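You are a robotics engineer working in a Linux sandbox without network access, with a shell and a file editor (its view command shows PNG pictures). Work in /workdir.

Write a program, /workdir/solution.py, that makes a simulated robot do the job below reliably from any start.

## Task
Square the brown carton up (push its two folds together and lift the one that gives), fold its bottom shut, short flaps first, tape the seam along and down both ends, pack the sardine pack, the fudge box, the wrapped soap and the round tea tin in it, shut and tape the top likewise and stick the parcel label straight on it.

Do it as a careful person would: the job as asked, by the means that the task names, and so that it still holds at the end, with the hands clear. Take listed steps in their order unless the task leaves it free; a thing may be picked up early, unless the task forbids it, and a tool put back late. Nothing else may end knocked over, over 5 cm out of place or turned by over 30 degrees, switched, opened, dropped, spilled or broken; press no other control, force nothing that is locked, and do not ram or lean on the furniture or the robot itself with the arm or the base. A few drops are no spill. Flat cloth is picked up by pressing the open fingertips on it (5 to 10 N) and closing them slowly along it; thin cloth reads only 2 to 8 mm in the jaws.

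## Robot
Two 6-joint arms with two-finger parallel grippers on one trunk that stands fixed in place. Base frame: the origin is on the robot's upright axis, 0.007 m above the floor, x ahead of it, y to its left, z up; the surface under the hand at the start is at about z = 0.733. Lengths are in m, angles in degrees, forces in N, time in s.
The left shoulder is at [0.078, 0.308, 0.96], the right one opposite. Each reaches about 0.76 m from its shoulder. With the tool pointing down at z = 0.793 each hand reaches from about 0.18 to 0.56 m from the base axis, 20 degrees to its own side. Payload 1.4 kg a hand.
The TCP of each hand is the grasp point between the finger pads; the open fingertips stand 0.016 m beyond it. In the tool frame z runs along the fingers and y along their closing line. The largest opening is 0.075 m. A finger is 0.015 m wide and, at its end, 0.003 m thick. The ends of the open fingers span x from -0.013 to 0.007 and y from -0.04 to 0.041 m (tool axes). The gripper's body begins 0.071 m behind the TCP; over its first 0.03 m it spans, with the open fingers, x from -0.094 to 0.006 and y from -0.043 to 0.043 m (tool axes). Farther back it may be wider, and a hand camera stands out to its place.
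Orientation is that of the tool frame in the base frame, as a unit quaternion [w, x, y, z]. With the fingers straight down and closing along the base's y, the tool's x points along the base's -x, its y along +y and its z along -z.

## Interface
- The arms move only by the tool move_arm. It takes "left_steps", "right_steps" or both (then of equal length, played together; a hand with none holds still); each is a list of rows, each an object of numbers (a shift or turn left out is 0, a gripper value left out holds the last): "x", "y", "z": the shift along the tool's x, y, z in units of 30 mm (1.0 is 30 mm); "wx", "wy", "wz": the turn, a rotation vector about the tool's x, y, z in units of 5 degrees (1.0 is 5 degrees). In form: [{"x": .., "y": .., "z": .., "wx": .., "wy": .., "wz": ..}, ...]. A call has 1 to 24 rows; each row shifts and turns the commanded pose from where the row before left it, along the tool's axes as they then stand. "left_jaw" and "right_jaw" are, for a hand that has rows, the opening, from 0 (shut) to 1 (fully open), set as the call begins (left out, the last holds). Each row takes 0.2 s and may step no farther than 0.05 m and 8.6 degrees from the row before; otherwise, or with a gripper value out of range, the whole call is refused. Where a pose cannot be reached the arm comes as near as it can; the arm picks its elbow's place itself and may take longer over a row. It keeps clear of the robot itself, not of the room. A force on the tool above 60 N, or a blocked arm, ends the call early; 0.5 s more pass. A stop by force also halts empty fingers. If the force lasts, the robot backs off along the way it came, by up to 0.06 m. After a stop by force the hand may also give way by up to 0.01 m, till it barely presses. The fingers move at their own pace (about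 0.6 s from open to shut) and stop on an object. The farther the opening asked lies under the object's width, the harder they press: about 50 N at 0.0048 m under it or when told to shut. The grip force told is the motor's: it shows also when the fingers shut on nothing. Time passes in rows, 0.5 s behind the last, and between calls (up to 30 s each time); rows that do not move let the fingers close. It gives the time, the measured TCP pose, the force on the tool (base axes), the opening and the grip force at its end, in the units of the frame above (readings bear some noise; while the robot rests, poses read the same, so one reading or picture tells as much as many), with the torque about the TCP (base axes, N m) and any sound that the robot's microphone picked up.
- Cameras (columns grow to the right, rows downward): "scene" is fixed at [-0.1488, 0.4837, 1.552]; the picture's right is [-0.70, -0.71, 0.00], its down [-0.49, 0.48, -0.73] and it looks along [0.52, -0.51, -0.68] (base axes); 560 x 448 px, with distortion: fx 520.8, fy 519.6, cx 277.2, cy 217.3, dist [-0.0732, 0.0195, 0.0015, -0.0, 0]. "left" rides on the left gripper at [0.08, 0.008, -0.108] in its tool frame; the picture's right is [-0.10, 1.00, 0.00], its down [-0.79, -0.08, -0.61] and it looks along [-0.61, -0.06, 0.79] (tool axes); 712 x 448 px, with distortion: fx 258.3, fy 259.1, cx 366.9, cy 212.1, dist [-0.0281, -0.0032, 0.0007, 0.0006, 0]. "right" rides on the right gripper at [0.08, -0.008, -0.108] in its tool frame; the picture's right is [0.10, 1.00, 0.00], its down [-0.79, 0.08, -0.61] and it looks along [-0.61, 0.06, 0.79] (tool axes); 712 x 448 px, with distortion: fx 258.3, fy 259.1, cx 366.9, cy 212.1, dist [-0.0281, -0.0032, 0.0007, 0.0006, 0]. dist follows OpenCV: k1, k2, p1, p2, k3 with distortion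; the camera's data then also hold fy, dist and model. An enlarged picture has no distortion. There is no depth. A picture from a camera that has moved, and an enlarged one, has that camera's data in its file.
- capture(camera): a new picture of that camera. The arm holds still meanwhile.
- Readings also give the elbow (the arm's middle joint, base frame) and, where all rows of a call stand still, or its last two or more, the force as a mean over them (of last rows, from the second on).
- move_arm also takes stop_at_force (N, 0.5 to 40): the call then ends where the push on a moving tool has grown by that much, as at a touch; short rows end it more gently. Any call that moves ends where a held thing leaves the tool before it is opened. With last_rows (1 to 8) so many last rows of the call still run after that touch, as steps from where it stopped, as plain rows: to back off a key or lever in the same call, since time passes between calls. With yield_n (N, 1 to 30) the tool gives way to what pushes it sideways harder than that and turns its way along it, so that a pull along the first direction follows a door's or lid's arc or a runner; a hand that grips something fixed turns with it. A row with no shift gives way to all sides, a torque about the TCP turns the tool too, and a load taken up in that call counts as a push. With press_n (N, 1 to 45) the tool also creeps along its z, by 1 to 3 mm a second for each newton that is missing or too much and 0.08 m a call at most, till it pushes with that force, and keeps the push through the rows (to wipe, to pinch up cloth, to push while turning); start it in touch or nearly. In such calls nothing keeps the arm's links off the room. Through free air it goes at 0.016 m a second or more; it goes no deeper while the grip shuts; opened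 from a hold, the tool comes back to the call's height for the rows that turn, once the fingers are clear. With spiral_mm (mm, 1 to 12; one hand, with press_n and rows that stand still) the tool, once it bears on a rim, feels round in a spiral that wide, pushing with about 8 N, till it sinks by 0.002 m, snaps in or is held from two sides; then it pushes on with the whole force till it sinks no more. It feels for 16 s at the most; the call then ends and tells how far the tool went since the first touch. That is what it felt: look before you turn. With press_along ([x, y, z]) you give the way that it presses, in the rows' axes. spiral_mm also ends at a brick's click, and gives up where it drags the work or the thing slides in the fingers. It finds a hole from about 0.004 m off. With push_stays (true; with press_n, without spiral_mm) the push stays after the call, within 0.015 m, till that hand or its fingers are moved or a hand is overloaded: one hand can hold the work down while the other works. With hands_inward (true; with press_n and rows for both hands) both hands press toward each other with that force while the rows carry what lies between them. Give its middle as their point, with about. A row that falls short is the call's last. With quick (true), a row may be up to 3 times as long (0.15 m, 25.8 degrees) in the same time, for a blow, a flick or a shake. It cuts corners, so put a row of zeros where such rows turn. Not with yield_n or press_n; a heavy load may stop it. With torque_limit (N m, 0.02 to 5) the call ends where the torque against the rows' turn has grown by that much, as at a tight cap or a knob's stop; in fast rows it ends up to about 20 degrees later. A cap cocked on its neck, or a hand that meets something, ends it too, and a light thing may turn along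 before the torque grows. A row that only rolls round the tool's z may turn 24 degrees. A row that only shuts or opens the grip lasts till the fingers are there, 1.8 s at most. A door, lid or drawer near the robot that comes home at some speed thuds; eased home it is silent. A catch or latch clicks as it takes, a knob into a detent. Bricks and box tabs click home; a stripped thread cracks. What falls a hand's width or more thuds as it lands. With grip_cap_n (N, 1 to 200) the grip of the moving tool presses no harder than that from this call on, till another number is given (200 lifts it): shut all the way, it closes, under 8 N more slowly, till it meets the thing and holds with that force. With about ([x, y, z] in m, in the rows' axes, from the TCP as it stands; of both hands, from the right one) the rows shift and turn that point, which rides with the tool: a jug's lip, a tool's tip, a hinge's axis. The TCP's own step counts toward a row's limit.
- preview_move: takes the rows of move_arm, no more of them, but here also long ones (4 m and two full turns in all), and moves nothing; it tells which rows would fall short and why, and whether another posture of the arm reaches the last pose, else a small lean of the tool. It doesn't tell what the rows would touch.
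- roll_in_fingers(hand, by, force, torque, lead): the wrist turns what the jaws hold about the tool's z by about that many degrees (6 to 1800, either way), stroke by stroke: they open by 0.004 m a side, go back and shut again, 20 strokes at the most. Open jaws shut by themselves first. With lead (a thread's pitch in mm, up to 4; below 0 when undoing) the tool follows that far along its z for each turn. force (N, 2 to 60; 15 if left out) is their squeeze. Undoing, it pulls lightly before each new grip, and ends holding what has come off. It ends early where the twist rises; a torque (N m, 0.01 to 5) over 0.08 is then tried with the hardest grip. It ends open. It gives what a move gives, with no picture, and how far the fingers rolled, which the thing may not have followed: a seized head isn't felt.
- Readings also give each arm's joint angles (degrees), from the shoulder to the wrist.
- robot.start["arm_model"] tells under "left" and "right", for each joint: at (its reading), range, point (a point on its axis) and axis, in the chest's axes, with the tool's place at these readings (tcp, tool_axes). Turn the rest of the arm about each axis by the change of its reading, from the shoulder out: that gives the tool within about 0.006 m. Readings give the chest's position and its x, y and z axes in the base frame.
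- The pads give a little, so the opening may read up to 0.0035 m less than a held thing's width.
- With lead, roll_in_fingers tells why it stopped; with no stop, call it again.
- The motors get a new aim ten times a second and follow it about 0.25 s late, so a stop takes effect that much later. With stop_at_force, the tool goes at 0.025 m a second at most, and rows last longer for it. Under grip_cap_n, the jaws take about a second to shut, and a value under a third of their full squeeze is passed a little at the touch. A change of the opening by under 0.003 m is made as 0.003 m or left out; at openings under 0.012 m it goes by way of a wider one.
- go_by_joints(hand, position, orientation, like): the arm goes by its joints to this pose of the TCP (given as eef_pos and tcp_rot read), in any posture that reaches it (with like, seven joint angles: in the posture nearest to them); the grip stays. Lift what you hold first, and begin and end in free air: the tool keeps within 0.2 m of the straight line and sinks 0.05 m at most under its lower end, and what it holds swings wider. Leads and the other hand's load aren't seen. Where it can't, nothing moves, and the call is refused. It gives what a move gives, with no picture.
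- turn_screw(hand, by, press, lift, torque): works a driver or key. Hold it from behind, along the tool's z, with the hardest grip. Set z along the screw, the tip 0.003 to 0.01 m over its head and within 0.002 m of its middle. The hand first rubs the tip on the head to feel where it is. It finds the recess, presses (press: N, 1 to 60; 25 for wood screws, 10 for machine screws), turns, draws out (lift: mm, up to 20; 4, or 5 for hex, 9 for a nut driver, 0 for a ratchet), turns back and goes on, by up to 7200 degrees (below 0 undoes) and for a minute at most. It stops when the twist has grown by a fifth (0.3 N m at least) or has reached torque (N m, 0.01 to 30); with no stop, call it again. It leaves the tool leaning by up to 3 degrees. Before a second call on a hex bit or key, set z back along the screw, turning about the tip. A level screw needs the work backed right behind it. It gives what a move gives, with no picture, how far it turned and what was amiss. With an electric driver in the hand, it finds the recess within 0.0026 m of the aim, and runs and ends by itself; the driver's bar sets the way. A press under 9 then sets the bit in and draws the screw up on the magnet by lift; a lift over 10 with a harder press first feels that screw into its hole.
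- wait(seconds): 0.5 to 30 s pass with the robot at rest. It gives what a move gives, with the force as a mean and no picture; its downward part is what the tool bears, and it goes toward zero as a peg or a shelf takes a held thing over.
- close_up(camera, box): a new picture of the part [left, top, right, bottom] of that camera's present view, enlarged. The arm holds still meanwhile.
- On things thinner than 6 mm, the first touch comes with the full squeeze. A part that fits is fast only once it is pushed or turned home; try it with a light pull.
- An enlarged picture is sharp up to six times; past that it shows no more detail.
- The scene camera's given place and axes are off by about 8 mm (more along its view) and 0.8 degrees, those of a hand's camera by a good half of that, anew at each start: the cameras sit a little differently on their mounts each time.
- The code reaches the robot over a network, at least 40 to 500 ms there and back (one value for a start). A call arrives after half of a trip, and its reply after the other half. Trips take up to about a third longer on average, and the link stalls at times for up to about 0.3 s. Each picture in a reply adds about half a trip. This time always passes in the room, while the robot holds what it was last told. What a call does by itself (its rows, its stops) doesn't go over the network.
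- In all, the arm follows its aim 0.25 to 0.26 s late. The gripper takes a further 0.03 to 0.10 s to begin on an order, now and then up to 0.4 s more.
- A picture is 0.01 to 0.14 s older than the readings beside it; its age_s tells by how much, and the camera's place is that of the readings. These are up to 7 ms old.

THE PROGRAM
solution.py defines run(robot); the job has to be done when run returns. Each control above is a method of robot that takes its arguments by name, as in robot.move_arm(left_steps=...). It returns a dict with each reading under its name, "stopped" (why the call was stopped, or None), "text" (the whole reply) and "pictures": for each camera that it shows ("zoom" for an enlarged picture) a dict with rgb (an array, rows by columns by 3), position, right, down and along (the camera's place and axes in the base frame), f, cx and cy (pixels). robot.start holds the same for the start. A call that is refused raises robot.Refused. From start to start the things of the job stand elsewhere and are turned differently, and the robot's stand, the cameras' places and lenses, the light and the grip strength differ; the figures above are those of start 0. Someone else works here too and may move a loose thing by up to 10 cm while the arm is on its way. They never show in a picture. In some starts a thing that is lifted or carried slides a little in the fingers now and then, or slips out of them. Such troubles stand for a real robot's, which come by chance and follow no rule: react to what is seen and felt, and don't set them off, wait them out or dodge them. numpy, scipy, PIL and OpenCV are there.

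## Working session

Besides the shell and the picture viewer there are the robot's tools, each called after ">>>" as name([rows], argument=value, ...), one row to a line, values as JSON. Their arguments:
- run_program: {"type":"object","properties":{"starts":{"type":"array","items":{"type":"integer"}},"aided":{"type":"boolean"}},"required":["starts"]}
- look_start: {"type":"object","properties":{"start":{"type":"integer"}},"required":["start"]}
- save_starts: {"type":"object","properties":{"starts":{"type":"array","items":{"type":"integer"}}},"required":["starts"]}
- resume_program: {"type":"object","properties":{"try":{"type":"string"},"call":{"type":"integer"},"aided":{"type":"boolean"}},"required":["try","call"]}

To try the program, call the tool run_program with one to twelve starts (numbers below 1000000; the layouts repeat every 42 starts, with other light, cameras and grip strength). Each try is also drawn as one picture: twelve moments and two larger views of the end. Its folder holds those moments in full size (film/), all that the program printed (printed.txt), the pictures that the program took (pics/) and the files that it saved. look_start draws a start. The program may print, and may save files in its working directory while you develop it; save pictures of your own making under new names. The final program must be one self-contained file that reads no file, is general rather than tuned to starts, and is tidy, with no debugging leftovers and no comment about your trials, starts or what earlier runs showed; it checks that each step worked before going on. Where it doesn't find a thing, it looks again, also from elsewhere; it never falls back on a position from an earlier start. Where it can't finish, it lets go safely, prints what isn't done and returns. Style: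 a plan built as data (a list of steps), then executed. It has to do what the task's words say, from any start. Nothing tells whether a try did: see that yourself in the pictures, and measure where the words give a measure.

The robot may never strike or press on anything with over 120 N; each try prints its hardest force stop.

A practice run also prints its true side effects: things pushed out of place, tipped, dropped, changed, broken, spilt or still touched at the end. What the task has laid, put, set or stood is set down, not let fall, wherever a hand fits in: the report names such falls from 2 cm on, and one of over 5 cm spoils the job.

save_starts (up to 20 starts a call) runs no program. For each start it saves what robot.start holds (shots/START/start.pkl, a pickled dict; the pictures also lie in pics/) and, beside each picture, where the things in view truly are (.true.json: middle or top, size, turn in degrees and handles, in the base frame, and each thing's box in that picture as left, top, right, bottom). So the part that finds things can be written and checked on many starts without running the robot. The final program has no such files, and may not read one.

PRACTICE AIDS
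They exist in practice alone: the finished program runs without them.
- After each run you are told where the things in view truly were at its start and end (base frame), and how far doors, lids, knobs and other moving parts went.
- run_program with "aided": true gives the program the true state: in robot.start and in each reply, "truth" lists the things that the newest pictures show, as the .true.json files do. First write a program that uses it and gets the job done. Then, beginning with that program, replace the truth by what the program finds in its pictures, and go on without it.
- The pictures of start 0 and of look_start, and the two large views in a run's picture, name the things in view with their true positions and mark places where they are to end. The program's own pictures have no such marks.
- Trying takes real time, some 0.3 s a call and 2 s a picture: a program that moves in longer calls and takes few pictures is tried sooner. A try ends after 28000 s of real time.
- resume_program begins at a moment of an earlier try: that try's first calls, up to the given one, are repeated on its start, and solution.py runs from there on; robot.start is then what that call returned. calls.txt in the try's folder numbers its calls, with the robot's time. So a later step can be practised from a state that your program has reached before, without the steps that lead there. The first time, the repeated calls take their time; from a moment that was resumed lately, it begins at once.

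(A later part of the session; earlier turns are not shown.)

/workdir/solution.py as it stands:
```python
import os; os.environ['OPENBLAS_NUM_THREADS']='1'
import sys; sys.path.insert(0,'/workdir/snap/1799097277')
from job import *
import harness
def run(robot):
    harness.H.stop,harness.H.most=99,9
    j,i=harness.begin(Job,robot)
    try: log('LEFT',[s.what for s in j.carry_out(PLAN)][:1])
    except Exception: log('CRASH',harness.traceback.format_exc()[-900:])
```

```bash
cd /workdir; ls; wc -l p/*.py; cat mk.sh
```

```text
L.sh
build.py
ck
ckbak
dev_solution.py
dry.py
g.sh
l.sh
mk.sh
ov.py
p
pic.py
pics
runs
s.py
sh.py
shots
snap
solution.py
src
start0
sub.py
t
tile.py
top.py
v
   142 p/arms.py
   237 p/closer.py
   416 p/former.py
   119 p/geometry.py
   130 p/gunner.py
   183 p/handler.py
    86 p/harness.py
   127 p/job.py
   128 p/labeller.py
   126 p/models.py
   188 p/mover.py
    97 p/packer.py
   207 p/planner.py
   246 p/rig.py
   250 p/sight.py
   137 p/survey.py
   141 p/taper.py
    19 p/trace_dev.py
   100 p/turner.py
  3079 total
#!/bin/bash
# mk.sh [stop index] [most failures] : write the dev stub as solution.py (modules are frozen in a snapshot so that p/ may be edited during a run)
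S=/workdir/snap/$(date +%s); mkdir -p $S; cp /workdir/p/*.py $S
cat > /workdir/solution.py <<F
import os; os.environ['OPENBLAS_NUM_THREADS']='1'
import sys; sys.path.insert(0,'$S')
from job import *
import harness
def run(robot):
    harness.H.stop,harness.H.most=${1:-99},${2:-99}
    j,i=harness.begin(Job,robot)
    try: log('LEFT',[s.what for s in j.carry_out(PLAN)][:1])
    except Exception: log('CRASH',harness.traceback.format_exc()[-900:])
F
```

```bash
cd /workdir; cat p/survey.py
```

```text
from planner import *

# ---------------------------------------------------------------- finding the things

BENCH = (0.12, 0.92, -0.95, 0.6)
SEEN = 0.3


class Surveyor(Planner):
    """Finds the things, and uses the flat carton to true up the arms and the cameras."""

    def __init__(self, robot):
        super().__init__(robot)
        self.home, self.free = {}, None

    def blockers(self, *but):
        """All that may hide something from a camera, besides the arms."""
        held = [moved(self.hand(side), shape(load.name, load.thing)) for side, load in self.load.items() if load.name not in (None, *but)]
        return sum(held, TRUNK[:1] + self.solids(*but))

    def look(self, cameras=CAMERAS, around=None):
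        return [self.view(self.shoot(camera, around)) for camera in cameras]

    def calibration_poses(self, side, middle, count):
        """Postures that see the flat carton and between them tell most about the arm's trim."""
        poses = viewpoints(side, middle, (0.3, 0.38, 0.46), (40, 52, 64, 78))
        Q, margin = self.arms[side].inverse(poses)
        Q = Q[(margin > 10) & (np.abs(Q[:, 4]) < 1.2) & (poses[:, 2, 3] > self.table + 0.16) & (poses[:, 0, 3] > 0.15)]
        Q = Q[self.cramp(side, Q, Stage(None, OPEN, self.solids(), other=self.joints(OTHER[side])), 0.05).max(-1) == 0]
        Q = Q[::len(Q) // 150 + 1]
        effects = np.array([trim_effect(Shot(side, None, {side: q}, None), self.trim) / np.repeat([0.002, 0.006], 3)[:, None] for q in Q])
        known, chosen = np.diag(TRIM_SPREAD ** -2), []
        for _ in range(count if len(Q) else 0):
            options = known + np.swapaxes(effects, 1, 2) @ effects
            n = np.argmax(np.linalg.slogdet(options)[1])
            known, effects[n] = options[n], 0
            chosen.append(Q[n])
        return chosen

    def solve_trim(self, shots):
        """Set the trim, the flat carton's pose and the table's height so that the shots agree. Gives the share that do."""
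        carton, first_table = self.things["carton"], self.table
        for spans in ((45, 20, 12, 6, 4), (12, 6, 4)):
            solids, measures = shape("carton", carton), []
            for shot in shots:
                view = self.view(shot)
                view.doubt = np.linalg.cholesky(view.doubt @ view.doubt.T + np.diag(np.repeat([0.008, 0.02], 3) ** 2))
                result = fit([view], lambda _: solids, [0], [1], self.blockers("carton"), spans=spans)
                peek("fit", "carton", [view], result.eyes, solids, result.match) if len(spans) == 3 else None  #D
                if result.match > 0.55 and result.count > 50:
                    firmness = result.grasp[0] + np.linalg.inv(view.doubt @ view.doubt.T)
                    measures.append((shot, inv(carton.pose) @ result.eyes[0], np.linalg.inv(firmness) + np.diag(np.repeat([0.001, 0.003], 3) ** 2)))
            if len(measures) < len(shots) / 2:
                return 0.0
            scales = [np.linalg.inv(np.linalg.cholesky(doubt)) for _, _, doubt in measures]

            def placed(v):
                return pose(carton.pose[:3, 3] + v[-4:-1], rot(Z, v[-1]) @ carton.pose[:3, :3])

            def misses(v):
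                rows = np.array([S @ offset(trimmed_eye(shot, v), placed(v) @ eye) for S, (shot, eye, _) in zip(scales, measures)])
                return np.r_[v[:-4] / TRIM_SPREAD, (rows / (1 + (rows ** 2).sum(1, keepdims=True) / 12) ** 0.35).ravel()]

            solution = least_squares(misses, np.r_[self.trim, np.zeros(4)], x_scale=np.r_[TRIM_SPREAD, 0.01, 0.01, 0.01, 1], ftol=1e-3)
            self.set_trim(solution.x[:-4], np.linalg.inv(solution.jac[:, :-4].T @ solution.jac[:, :-4]))
            self.table += solution.x[-2]
            self.things["carton"] = carton = carton._replace(pose=placed(solution.x))
        self.things["leaflet"] = Thing(pose((self.table - first_table) * Z) @ self.things["leaflet"].pose)
        log("trim", mm(self.trim), "table", mm(self.table), "chi", (solution.fun[len(TRIM_SPREAD):].reshape(-1, 6) ** 2).sum(1).round(), len(shots))  #D
        return ((solution.fun[len(TRIM_SPREAD):].reshape(-1, 6) ** 2).sum(1) < 12).sum() / len(shots)

    def overview(self, attempt):
        """Raise both hands, look over the bench, and give the three shots."""
        target = np.array([0.45, (-0.2, -0.35, -0.05)[attempt % 3], self.table])
        for side in SIDES:
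            self.lookout(side, target, 0.55, 0.25 - 0.1 * (attempt % 2))
        shots = [self.shoot(camera) for camera in CAMERAS]
        for shot in shots:
            self.greys[shot.camera].append(View(shot.picture, pose(), None).grey)
        return shots

    def calibrate(self, attempt):
        self.set_trim(0 * TRIM_SPREAD, np.diag(TRIM_SPREAD ** 2))
        self.things, self.aim = {}, {side: self.joints(side) for side in SIDES}
        shots = self.overview(attempt)
        views = [self.view(shot) for shot in shots]
        seen = search("carton", views, stances("carton", self.table), BENCH, self.blockers(), lift=0.008)
        peek("seen", self, "carton", views, seen)  #D
        level, B = stances("carton", self.table)[0], seen.thing.pose
        carton = level._replace(pose=pose(B[:3, 3], rot(Z, heading(B[:3, 0])) @ level.pose[:3, :3]))
        around = corners(shape("carton", carton))
        stand = search_leaflet(views, around[:, 2].min(), around.mean(0), self.blockers())
        peek("seen", self, "leaflet", views, stand)  #D
        if min(seen.score, stand.score) < SEEN:
            raise Failed("the flat carton or its leaflet is not in sight")
        self.table, self.things = around[:, 2].min(), {"carton": carton, "leaflet": stand.thing}
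        shots.append(self.shoot("scene", around))
        for side in SIDES:
            rest = self.arms[side].forward(self.aim[side])
            left = self.calibration_poses(side, around.mean(0), 8)
            while left:
                q = left.pop(int(np.argmin(np.linalg.norm(left - self.aim[side], axis=1))))
                self.go(side, self.arms[side].forward(q))
                shots.append(self.shoot(side))
                self.greys[side].append(View(shots[-1].picture, pose(), None).grey)
            self.go(side, rest)
        shots += [self.shoot("scene", around), self.shoot("left")]
        if self.solve_trim(shots) < 0.75:
            raise Failed("the pictures of the flat carton disagree")
        self.aim = {side: self.aim[side] + self.arms[side].offsets for side in SIDES}
        self.survey([self.view(shot) for shot in shots[:3] + shots[3::2]])

    def survey(self, views):
        """Find all the things, and take the part of the table that they span as the room to work in."""
        self.things["leaflet"] = refit("leaflet", views, self.things["leaflet"], self.blockers("leaflet")).thing
        for name in ("feeder", "tape gun", *GOODS):
            seen = search(name, views[:3] + views[4:-1], stances(name, self.table), BENCH, self.blockers(name))
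            seen = refit(name, views, seen.thing, self.blockers(name), spans=(12, 6, 4))
            peek("seen", self, name, views, seen)  #D
            self.things[name] = seen.thing if seen.score > SEEN else self.hunt(name)
            for view in views:
                view.shares.clear()
        self.home = dict(self.things)
        feet = corners([solid for solid in self.solids() if solid.colour])
        self.free = cv2.convexHull(feet[feet[:, 2] < self.table + 0.02, :2].astype(np.float32))[:, 0].astype(float)

    def hunt(self, name):
        """Look for a thing all over the bench, from one place after another."""
        for y in (0.1, -0.6, -0.25, 0.35):
            side = SIDES[y < 0]
            self.lookout(side, np.array([0.42, y, self.table]), 0.4, -1)
            views = self.look((side, "scene"))
            seen = search(name, views, stances(name, self.table), BENCH, self.blockers(name))
            peek("seen", self, name, views, seen)  #D
            if seen.score > SEEN:
                return seen.thing
        raise Failed(f"the {name} is nowhere in sight")
```

```bash
cd /workdir; cat p/models.py; cat p/planner.py
```

```text
from sight import *

# ---------------------------------------------------------------- the things' shapes

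# A thing's form is the list of values that its shape takes besides its pose.
Thing = namedtuple("Thing", "pose form", defaults=((),))

# The carton's frame rides on its front wall: origin in the middle of the squared carton, x along the seam,
# z towards its top. Its form is the corner's angle and those of its eight flaps, inward from straight.
LENGTH, WIDTH, HEIGHT, FLAP, CARD = 0.244, 0.174, 0.101, 0.085, 0.004
WALLS = ("left", "back", "right", "front")
SHORT, LONG = WALLS[::2], WALLS[1::2]
ENDS = {"top": 1, "bottom": -1}
HINGES = ["corner"] + [(wall, end) for end in ENDS for wall in WALLS]

# Colour, usual half sizes and number of sides.
GOODS = {"sardine pack": ("yellow", (0.052, 0.028, 0.0135), 4), "fudge box": ("purple", (0.05, 0.024, 0.018), 4),
         "wrapped soap": ("pink", (0.0385, 0.0245, 0.014), 4), "tea tin": ("green", (0.0255, 0.0255, 0.0195), 24)}

# The tape gun's frame: origin in the roller, x away from the handle, y towards the roll.
ROLL, HANDLE, GUN_MIDDLE, ROLLER = np.array([-0.1073, 0.0578, 0.002]), np.array([-0.23, 0.031, 0]), np.array([-0.115, 0.045, 0]), 0.013
# It lies on either side, or stands on its roll and blade, its roll and handle, or its roller and handle: turns about its x and z.
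GUN_STANCES = (0, 0), (180, 0), (-90, 25), (-90, -22), (90, 6)

# The label's frame: x from its free end towards the feeder's back. Its form is the angle by which it droops beyond the free end.
LABEL, LABEL_CREASE, FEEDER_HEIGHT = (0.057, 0.038, 0.0003), -0.015 * X, 0.0745


def carton_plates(carton):
    """Walls and flaps, each with x along the crease, y outward and z away from the middle or the crease."""
    B, form = carton
    turns = rot(Z, np.array([-form[0], 0, 180 - form[0], 180]))
    along, across = (LENGTH - CARD) * X / 2, (WIDTH - CARD) * turns[2, :, 0] / 2
    walls = B @ pose(np.array([along, across, -along, -across]) + across - (WIDTH - CARD) * Y / 2, turns) @ pose(CARD / 2 * Y)
    halves, rims = np.tile([WIDTH - CARD, LENGTH - CARD], 2) / 2, np.tile([HEIGHT / 2 - 0.0035, HEIGHT / 2], 2)
    plates = {wall: Solid(W, (half, CARD / 2, rim), "card") for wall, W, half, rim in zip(WALLS, walls, halves, rims)}
    for (end, s), angles in zip(ENDS.items(), np.reshape(form[1:], (2, 4))):
        poses = walls @ np.diag([s, 1, s, 1]) @ pose(rims[:, None] * Z, rot(X, angles)) @ pose(FLAP / 2 * Z)
        plates.update({(wall, end): Solid(F, (half - 0.002, CARD / 2, FLAP / 2), "card") for wall, F, half in zip(WALLS, poses, halves)})
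    return plates


def angle(carton, hinge):
    return carton.form[HINGES.index(hinge)]


def flap_angles(carton, walls, end):
    return np.array([angle(carton, (wall, end)) for wall in walls])


def bent(carton, angles):
    """The carton with other angles at some hinges."""
    return carton._replace(form=np.array([angles.get(hinge, now) for hinge, now in zip(HINGES, carton.form)], float))


def shape(name, thing):
    """The solids that make up a thing."""
    if name == "carton":
        return list(carton_plates(thing).values())
    if name in GOODS:
        colour, half, sides = GOODS[name]
        return [Solid(thing.pose @ pose((thing.form[0] - 1) * half[2] * Z), np.multiply(half, thing.form[0]), colour, sides)]
    if name == "label":
        return [Solid(thing.pose @ pose(LABEL_CREASE, rot(Y, droop)) @ pose(half * X), (abs(half), *LABEL[1:]), "white")
                for half, droop in ((-0.021, 0), (0.036, thing.form[0]))]
    return moved(thing.pose, {
        "tape gun": [Solid(pose(ROLL), (0.053, 0.053, 0.024), "orange", 24), Solid(pose(ROLL), (0.0355, 0.0355, 0.026), "blue", 24),
                     Solid(pose([-0.125, 0.038, -0.0275]), (0.057, 0.032, 0.0015)), Solid(pose([-0.058, 0.028, -0.0275], rot(Z, -35)), (0.042, 0.016, 0.0015)),
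                     Solid(pose(HANDLE), (0.0635, 0.011, 0.014), "blue"), Solid(pose([-0.022, 0.008, 0]), (0.035, 0.018, 0.027))],
        "feeder": [Solid(pose(), LABEL, "white"), Solid(pose([0.0305, 0, -0.038]), (0.053, 0.059, 0.0365), "dark")],
        "leaflet": [Solid(turn(Y, 29.5) @ pose(0.152 * Z), (0.001, 0.212, 0.152), "white"),
                    Solid(turn(Y, 29.5) @ pose([0.045, 0, 0.14]), (0.04, 0.19, 0.13))]}[name])


def gun_stance(table, roll, pitch):
    """The pose of the gun with its roll on the table, at the base frame's axis."""
    R = rot(X, roll) @ rot(Z, pitch)
    return pose((table + 0.029 * abs(R[2, 2]) + (0.053 + 0.005 * (0 < roll < 180)) * np.hypot(*R[2, :2])) * Z, R) @ pose(-ROLL * [1, 1, 0])


def stances(name, table):
    """The ways in which a thing may lie on the table, at the base frame's axis."""
    if name == "carton":
        return [Thing(pose((table + (WIDTH + CARD) / 2) * Z, rot(X, 90)), np.array([2.0] + [0] * 8))]
    if name in GOODS:
        half = GOODS[name][1]
        return [Thing(pose((table + half[k]) * Z, R), np.ones(1)) for k, R in ((2, np.eye(3)), (1, rot(X, 90)), (0, rot(Y, 90)))]
    if name == "tape gun":
        return [Thing(gun_stance(table, *stance)) for stance in GUN_STANCES]
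    return [Thing(pose((table + {"feeder": FEEDER_HEIGHT, "leaflet": -0.007}[name]) * Z))]


Sighting = namedtuple("Sighting", "thing score spread fit")


def refit(name, views, thing, blockers=(), shift=0.015, twist=6.0, lift=0.001, tilt=0.2, form=None, **options):
    """Fit a thing to the views, starting from where it is thought to be."""
    def placed(v):
        return Thing(pose(thing.pose[:3, 3] + v[:3], expm(np.radians(v[3:6])) @ thing.pose[:3, :3]), v[6:])

    form = np.full(len(thing.form), 0.05) if form is None else form
    spacing = {"carton": 0.012, "leaflet": 0.025}.get(name, 0.006)
    result = fit(views, lambda v: shape(name, placed(v)), np.r_[np.zeros(6), thing.form],
                 np.r_[shift, shift, lift, tilt, tilt, twist, form], blockers, spacing, **options)
    found = placed(result.values)
    score = result.match * min(1, result.count / 30) * min(1, coverage(views, result.eyes, shape(name, found), blockers) / 0.7)
    return Sighting(found, score, result.spread, result)


def search(name, views, ways, area, blockers=(), **options):
    """The best sighting of a thing anywhere in the area."""
    yaws = np.arange(0, 180, 15) if name in GOODS else np.arange(-50, 51, 10) if name == "feeder" else np.arange(0, 360, 10)
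    found = []
    for rank, way in enumerate(ways):
        for place in likely_places(views, shape(name, way), area, yaws, 2 if rank else 4):
            seen = refit(name, views, way._replace(pose=place @ way.pose), blockers, **{"twist": 10, **options})
            found.append((seen.score - 0.08 * (rank > 0), seen))
    return max(found, key=lambda f: f[0])[1]


def search_leaflet(views, table, behind, blockers):
    """The best sighting of the leaflet's stand, which faces the robot from behind the given point."""
    way = stances("leaflet", table)[0].pose
    places = [pose([behind[0] + x, behind[1] + y, 0], rot(Z, yaw)) for x, y, yaw in grid((0.15, 0.23, 0.31, 0.39), (-0.1, 0, 0.1), (-16, 0, 16))]
    return max((refit("leaflet", views, Thing(place @ way), blockers, 0.05, 12, 0.004, spans=(45, 20, 10, 5)) for place in places),
               key=lambda seen: seen.score)
from rig import *

# ---------------------------------------------------------------- planning moves

# One moment of a move: a pose for each candidate, the jaws' opening, the solids to keep off,
# those that the fingertips may touch, balls that cover what is held, and the other arm's joints.
Stage = namedtuple("Stage", "poses opening solids touched held other", defaults=((), np.zeros((0, 4)), None))
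Choice = namedtuple("Choice", "cost side poses index")

# A hand's tips, the corners of its body and its camera.
HAND_ENDS = np.vstack([[*TIP, 0], hand_parts(0)[2], hand_parts(0)[4][-1]])


def tool_turns():
    """An even spread of tool orientations, from level to straight down."""
    n = np.arange(160) + 0.5
    z = 0.05 - 1.05 * n / len(n)
    ways = np.c_[np.sqrt(1 - z * z) * np.cos(2.39996 * n), np.sqrt(1 - z * z) * np.sin(2.39996 * n), z]
    return (axes(ways, X)[:, None] @ rot(Z, np.arange(0, 360, 20))).reshape(-1, 3, 3)


ANY_TURN = tool_turns()


def tip_at(point, R):
    """Tool poses that put the fingertips at the point."""
    return pose(point - R @ TIP, R)


def balls_round(solids, frame):
    """Balls that roughly cover solids, in the given frame."""
    balls = []
    for solid in moved(inv(frame), solids):
        r = max(min(solid.half), 0.008)
        inside = np.maximum(np.array(solid.half) - r, 0) * (1 if solid.sides == 4 else 0.8)
        centres = grid(*[np.linspace(-h, h, int(2 * h / (r + 0.025)) + 2) if h > 0.005 else [0] for h in inside])
        balls.append(np.c_[apply(solid.pose, centres), np.full(len(centres), r)])
    return np.concatenate(balls)


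def viewpoints(side, target, distances, elevations):
    """Tool poses whose camera sees the target just beyond the fingertips."""
    far, around, down, roll = grid(distances, range(0, 360, 15), elevations, range(0, 360, 20)).T
    looking = rot(Z, around) @ rot(Y, down + 90)
    return pose(target - far[:, None] * looking[:, :, 2], looking @ rot(Z, roll) @ rot(X, -18)) @ inv(MOUNT[side])


def stacked(stages):
    return np.array(np.broadcast_arrays(*[np.reshape(stage.poses, (-1, 4, 4)) for stage in stages]))


def cheapest(choices):
    return min(choices, key=lambda choice: choice[0])


class Planner(Rig):
    """Knows where the things are, and finds postures and ways that keep off them."""

    def __init__(self, robot):
        super().__init__(robot)
        self.table, self.things = 0.74, {}

    def solids(self, *but):
        return [solid for name, thing in self.things.items() if name not in but for solid in shape(name, thing)]

    def cramp(self, side, Q, stage, room=None):
        """How much each ball of the arm lacks of its clearance at each joint vector: 0 for nothing, 1 at a touch.

        The robot keeps clear of itself by its readings, so there has to be room by those, too."""
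        hand = np.vstack(hand_parts(stage.opening) + [stage.held])
        (centres, radii), as_read = self.arms[side].balls(Q, hand), AS_READ[side].balls(Q - self.arms[side].offsets, hand)[0]
        behind = np.ones(len(radii))
        behind[:len(hand)] = np.r_[TIP[2] - hand[:len(hand) - len(stage.held), 2], np.full(len(stage.held), 0.009)]
        want = np.clip(0.3 * behind, 0.004, 0.022) if room is None else np.full(len(radii), room)
        firm = (behind > 0.01) | (room is not None)
        lack = np.maximum(1 - (centres[..., 2] - radii - self.table - 1.5 * (room or 0)) / want, 0) * firm
        lack = np.maximum(lack, 1.2 - (off_trunk(as_read, radii) - 0.4 * (room or 0) - self.wariness) / 0.024)
        flat = centres.reshape(-1, len(radii), 3)
        middles = flat.mean(0)
        sweep = np.linalg.norm(flat - middles, axis=2).max(0) + radii + want
        for solids, counted in ((stage.solids, True), (stage.touched, firm)):
            for solid in solids:
                near = np.flatnonzero((distance(middles, solid) < sweep) & counted)
                if len(near):
                    lack[..., near] = np.maximum(lack[..., near], 1 - (distance(centres[..., near, :], solid) - radii[near]) / want[near])
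        big = np.flatnonzero((radii > 0.0075) | (behind < 0.005))
        own = big[big < len(hand)]
        upper = carry(self.arms[side].frames(Q)[1], np.outer([0, 0.06, 0.12, 0.18], [0, 0, 1, 0]))
        for others, size in ((upper, 0.045), (SHOULDER[side] + POLE, 0.062)):
            apart = np.linalg.norm(centres[..., own, None, :] - others[..., None, :, :], axis=-1).min(-1) - radii[own] - size
            lack[..., own] = np.maximum(lack[..., own], 1.5 - (apart - self.wariness) / 0.03)
        if stage.other is not None:
            other = OTHER[side]
            theirs = np.vstack(hand_parts(self.opening(other)) + [self.load[other].balls])
            for mine, arm, q in ((centres, self.arms[other], stage.other), (as_read, AS_READ[other], stage.other - self.arms[other].offsets)):
                others, sizes = arm.balls(q, theirs)
                mine, others = mine[..., big, :], np.vstack([others, SHOULDER[other] + POLE])
                reach, sizes = (r + 0.008 * (r > 0.033) for r in (radii[big], np.r_[sizes, [0.056] * len(POLE)]))
                apart = np.sqrt(np.maximum((mine ** 2).sum(-1)[..., None] + (others ** 2).sum(-1) - 2 * mine @ others.T, 0))
                lack[..., big] = np.maximum(lack[..., big], 1 - ((apart - sizes).min(-1) - reach - self.wariness) / (0.03 + min(room or 0, 0.03)))
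        return lack

    def rate(self, side, stages, prefer=0.0, stay=0.01, slack=np.inf):
        """What each candidate costs in reach and clearance; those that cannot come within slack of the best get no cost."""
        Q, margin = self.arms[side].inverse(stacked(stages))
        margin = np.minimum(margin, 84 - np.degrees(np.abs(Q[..., 4]))).min(0)
        cost = prefer + 2 * np.maximum(0, 1 - margin / 20) ** 2 + (12 - margin) * (margin < 2) + stay * ((Q[0] - self.aim[side]) ** 2).sum(-1)
        cost = cost + 10 * (np.abs(np.diff(Q, axis=0)) > 2.2).any((0, 2))
        order, total = np.argsort(cost), np.full(len(cost), np.inf)
        for first in range(0, min(len(order), 1500), 150):
            batch = order[first:first + 150]
            if first and cost[batch[0]] > min(total.min() + slack, cost.min() + 10):
                break
            lack = np.array([self.cramp(side, q[batch], stage).max(-1) for q, stage in zip(Q, stages)])
            total[batch] = cost[batch] + 4 * lack.max(0) ** 2
            if total[batch].min() == total.min():  #D
                n = total[batch].argmin()  #D
                self.why = (side, round(total.min(), 2), "margin", round(margin[batch[n]]), "lack", lack[:, n].round(1), "q", np.degrees(Q[0, batch[n]]).round())  #D
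        return total

    def choose(self, side, stages, prefer=0.0, stay=0.01):
        """The candidate that is best within reach and clear of things at all stages."""
        total = self.rate(side, stages, prefer, stay, -0.2)
        WHYS[total.min()] = self.why  #D
        return Choice(total.min(), side, stacked(stages)[:, total.argmin()], total.argmin())

    def route(self, side, goal, stage):
        """Joint vectors, a row apart, along a smooth way to the goal that keeps off everything. A heavy load is kept low."""
        start, chance = self.aim[side], np.random.default_rng(int(10 * self.reply["time"]))

        def ways(bows, count):
            u = (0.5 - 0.5 * np.cos(np.linspace(0, math.pi, count)))[:, None]
            return start + u * (goal - start) + np.hstack([9 * u * (1 - u) ** 3, 16 * (u - u * u) ** 2, 9 * u ** 3 * (1 - u)]) @ bows

        ends = self.cramp(side, np.array([start, goal]), stage, 0.03)
        ends = np.maximum(ends, np.minimum(0.3, ends.max(1, keepdims=True)))
        places = self.arms[side].forward(np.array([start, goal]))[:, :3, 3]

        def costs(bows):
            Q = ways(bows, 26)[:, 1:-1]
            passed = self.arms[side].forward(Q)[..., None, :3, 3] - places
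            away, lofty = np.linalg.norm(passed, axis=-1), np.maximum(passed[..., 2].min(-1) - 0.06, 0).max(-1) * (self.load[side].weight > 2)
            lack = np.maximum(self.cramp(side, Q, stage, 0.03) - (ends * np.clip(1.1 - away[..., None] / 0.15, 0, 1)).max(-2), 0).max(-1)
            low = np.minimum(np.maximum(self.arms[side].limits()[0] + 0.1, [-3, -1.3, -1.2, -3, -1.3, -3]), np.minimum(start, goal))
            high = np.maximum(np.minimum(self.arms[side].limits()[1] - 0.1, [3, 3, 3, 3, 1.3, 3]), np.maximum(start, goal))
            beyond = np.maximum(0, np.maximum(low - Q, Q - high)).sum((1, 2))
            beyond += 10 * np.maximum(0, min(0.06, outreach(start), outreach(goal)) - outreach(Q)).sum(1)
            length = np.linalg.norm(np.diff(Q, axis=1) * [1, 1, 1, 0.5, 0.5, 0.3], axis=2).sum(1)
            return 5 * (lack ** 2).sum(1) + 20 * beyond + 3 * lofty, length, lack.max(1)

        raised = np.array([[0, -0.3, 0, 0.3, 0, 0], [0, 0, -0.3, 0.3, 0, 0], [0, -0.3, -0.1, 0, 0, 0], [0, -0.3, 0.15, 0, 0, 0]])
        bows = np.concatenate([np.zeros((1, 3, 6))] + [raised[:, None] * np.array(shares)[:, None] * size for size in (0.4, 1, 1.8)
                                                       for shares in ((1, 0, 0), (0, 0, 1), (0.8, 0, 0.8))])
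        for width in (0.3, 0.2, 0.4, 0.15, 0.3, 0.1, 0.15, 0.07, 0.05, 0.03):
            harm, length, worst = costs(bows)
            order = np.argsort(harm + length)
            best = bows[order[0]]
            if harm[order[0]] < 0.1:
                break
            noise = chance.normal(size=(50, 3, 6)) * width * chance.uniform(0.1, 1, (50, 3, 1))
            bows = np.concatenate([bows[order[:5]], bows[order[np.arange(50) % 5]] * chance.uniform(0.8, 1.1, (50, 1, 1)) + noise])
        if harm[order[0]] > 0.3:  #D
            log("   route", side, "harm", harm[order[0]], "worst", worst[order[0]], "ends", ends, "length", length[order[0]])  #D
        if worst[order[0]] > 0.9:
            raise Failed(f"the {side} arm has no free way")
        Q = ways(best, 100)
        far, turned = gap(self.arms[side].forward(Q[:-1]), self.arms[side].forward(Q[1:]))
        rows = np.r_[0, np.cumsum(np.max([far / 0.04, turned / 7, np.abs(np.diff(Q, axis=0)).max(1) / 0.17], 0))]
        at = np.linspace(0, rows[-1], int(rows[-1]) + 2)[1:]
        return np.transpose([np.interp(np.r_[at[:-1], rows[-1] - min(0.3, 0.3 * rows[-1]), rows[-1]], rows, column) for column in Q.T])

    def go(self, side, goal, opening=None, but=()):
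        """Take a hand through free air to a pose."""
        widest = max(self.opening(side), opening or 0)
        stage = Stage(goal, widest, self.solids(*but), (), self.load[side].balls, self.joints(OTHER[side]))
        self.bias[side] = np.zeros(6)
        self.play({side: self.route(side, self.arms[side].inverse(goal)[0], stage)}, jaws=None if opening is None else {side: opening})
        if not self.load[side].weight:
            self.learn_friction(side)

    def drawn_back(self, side, start, up):
        """A pose this much higher that the hand can go straight to."""
        steps = np.c_[grid((-0.06, -0.03, 0, 0.03, 0.06), (-0.06, -0.03, 0, 0.03, 0.06)), np.full(25, up)]
        stages = [Stage(pose(share * steps) @ start, self.opening(side), (), self.solids(), self.load[side].balls, self.joints(OTHER[side]))
                  for share in (0.3, 0.6, 1)]
        return self.choose(side, stages, 5 * np.hypot(*steps[:, :2].T)).poses[-1]

    def nearness(self, side, Q, points):
        """How near the arm comes to the points, at one joint vector or many."""
        return KDTree(points).query(self.arms[side].balls(Q, HAND_ENDS)[0])[0].min(-1)

    def lookout(self, side, target, far=0.42, aside=0.3, keep_off=None):
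        """Take a hand out of the other's way, and away from any points given, to where its camera sees the target."""
        poses = viewpoints(side, target, far * np.array([0.7, 0.85, 1, 1.15, 1.3]), (35, 45, 55, 65, 75))
        eyes = (poses @ MOUNT[side])[:, :3, 3] - target
        prefer = (30 * (np.linalg.norm(eyes, axis=1) - far) ** 2 + 4 * (unit(eyes)[:, 2] - 0.75) ** 2
                  + 60 * np.maximum(0, aside - SIGN[side] * (poses[:, 1, 3] - target[1])) ** 2
                  + 200 * np.maximum(0, self.table + 0.24 - poses[:, 2, 3]) ** 2 + 200 * np.maximum(0, 0.15 - poses[:, 0, 3]) ** 2)
        Q, margin = self.arms[side].inverse(poses)
        fair = margin > min(0, margin.max() - 5)
        poses, prefer = poses[fair], prefer[fair]
        parts = self.arms[side].balls(Q[fair], hand_parts(0)[3])[0] - target
        prefer += np.maximum(0, 1 - np.linalg.norm(np.cross(parts, unit(self.scene["position"] - target)), axis=2) / 0.2).mean(1) * 3
        if keep_off is not None:
            prefer += (np.maximum(0, 0.2 - self.nearness(side, Q[fair], keep_off)) / 0.04) ** 2
        stage = Stage(poses, OPEN, self.solids(), (), self.load[side].balls, self.joints(OTHER[side]))
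        self.go(side, self.choose(side, [stage], prefer, 0.03).poses[0])
```

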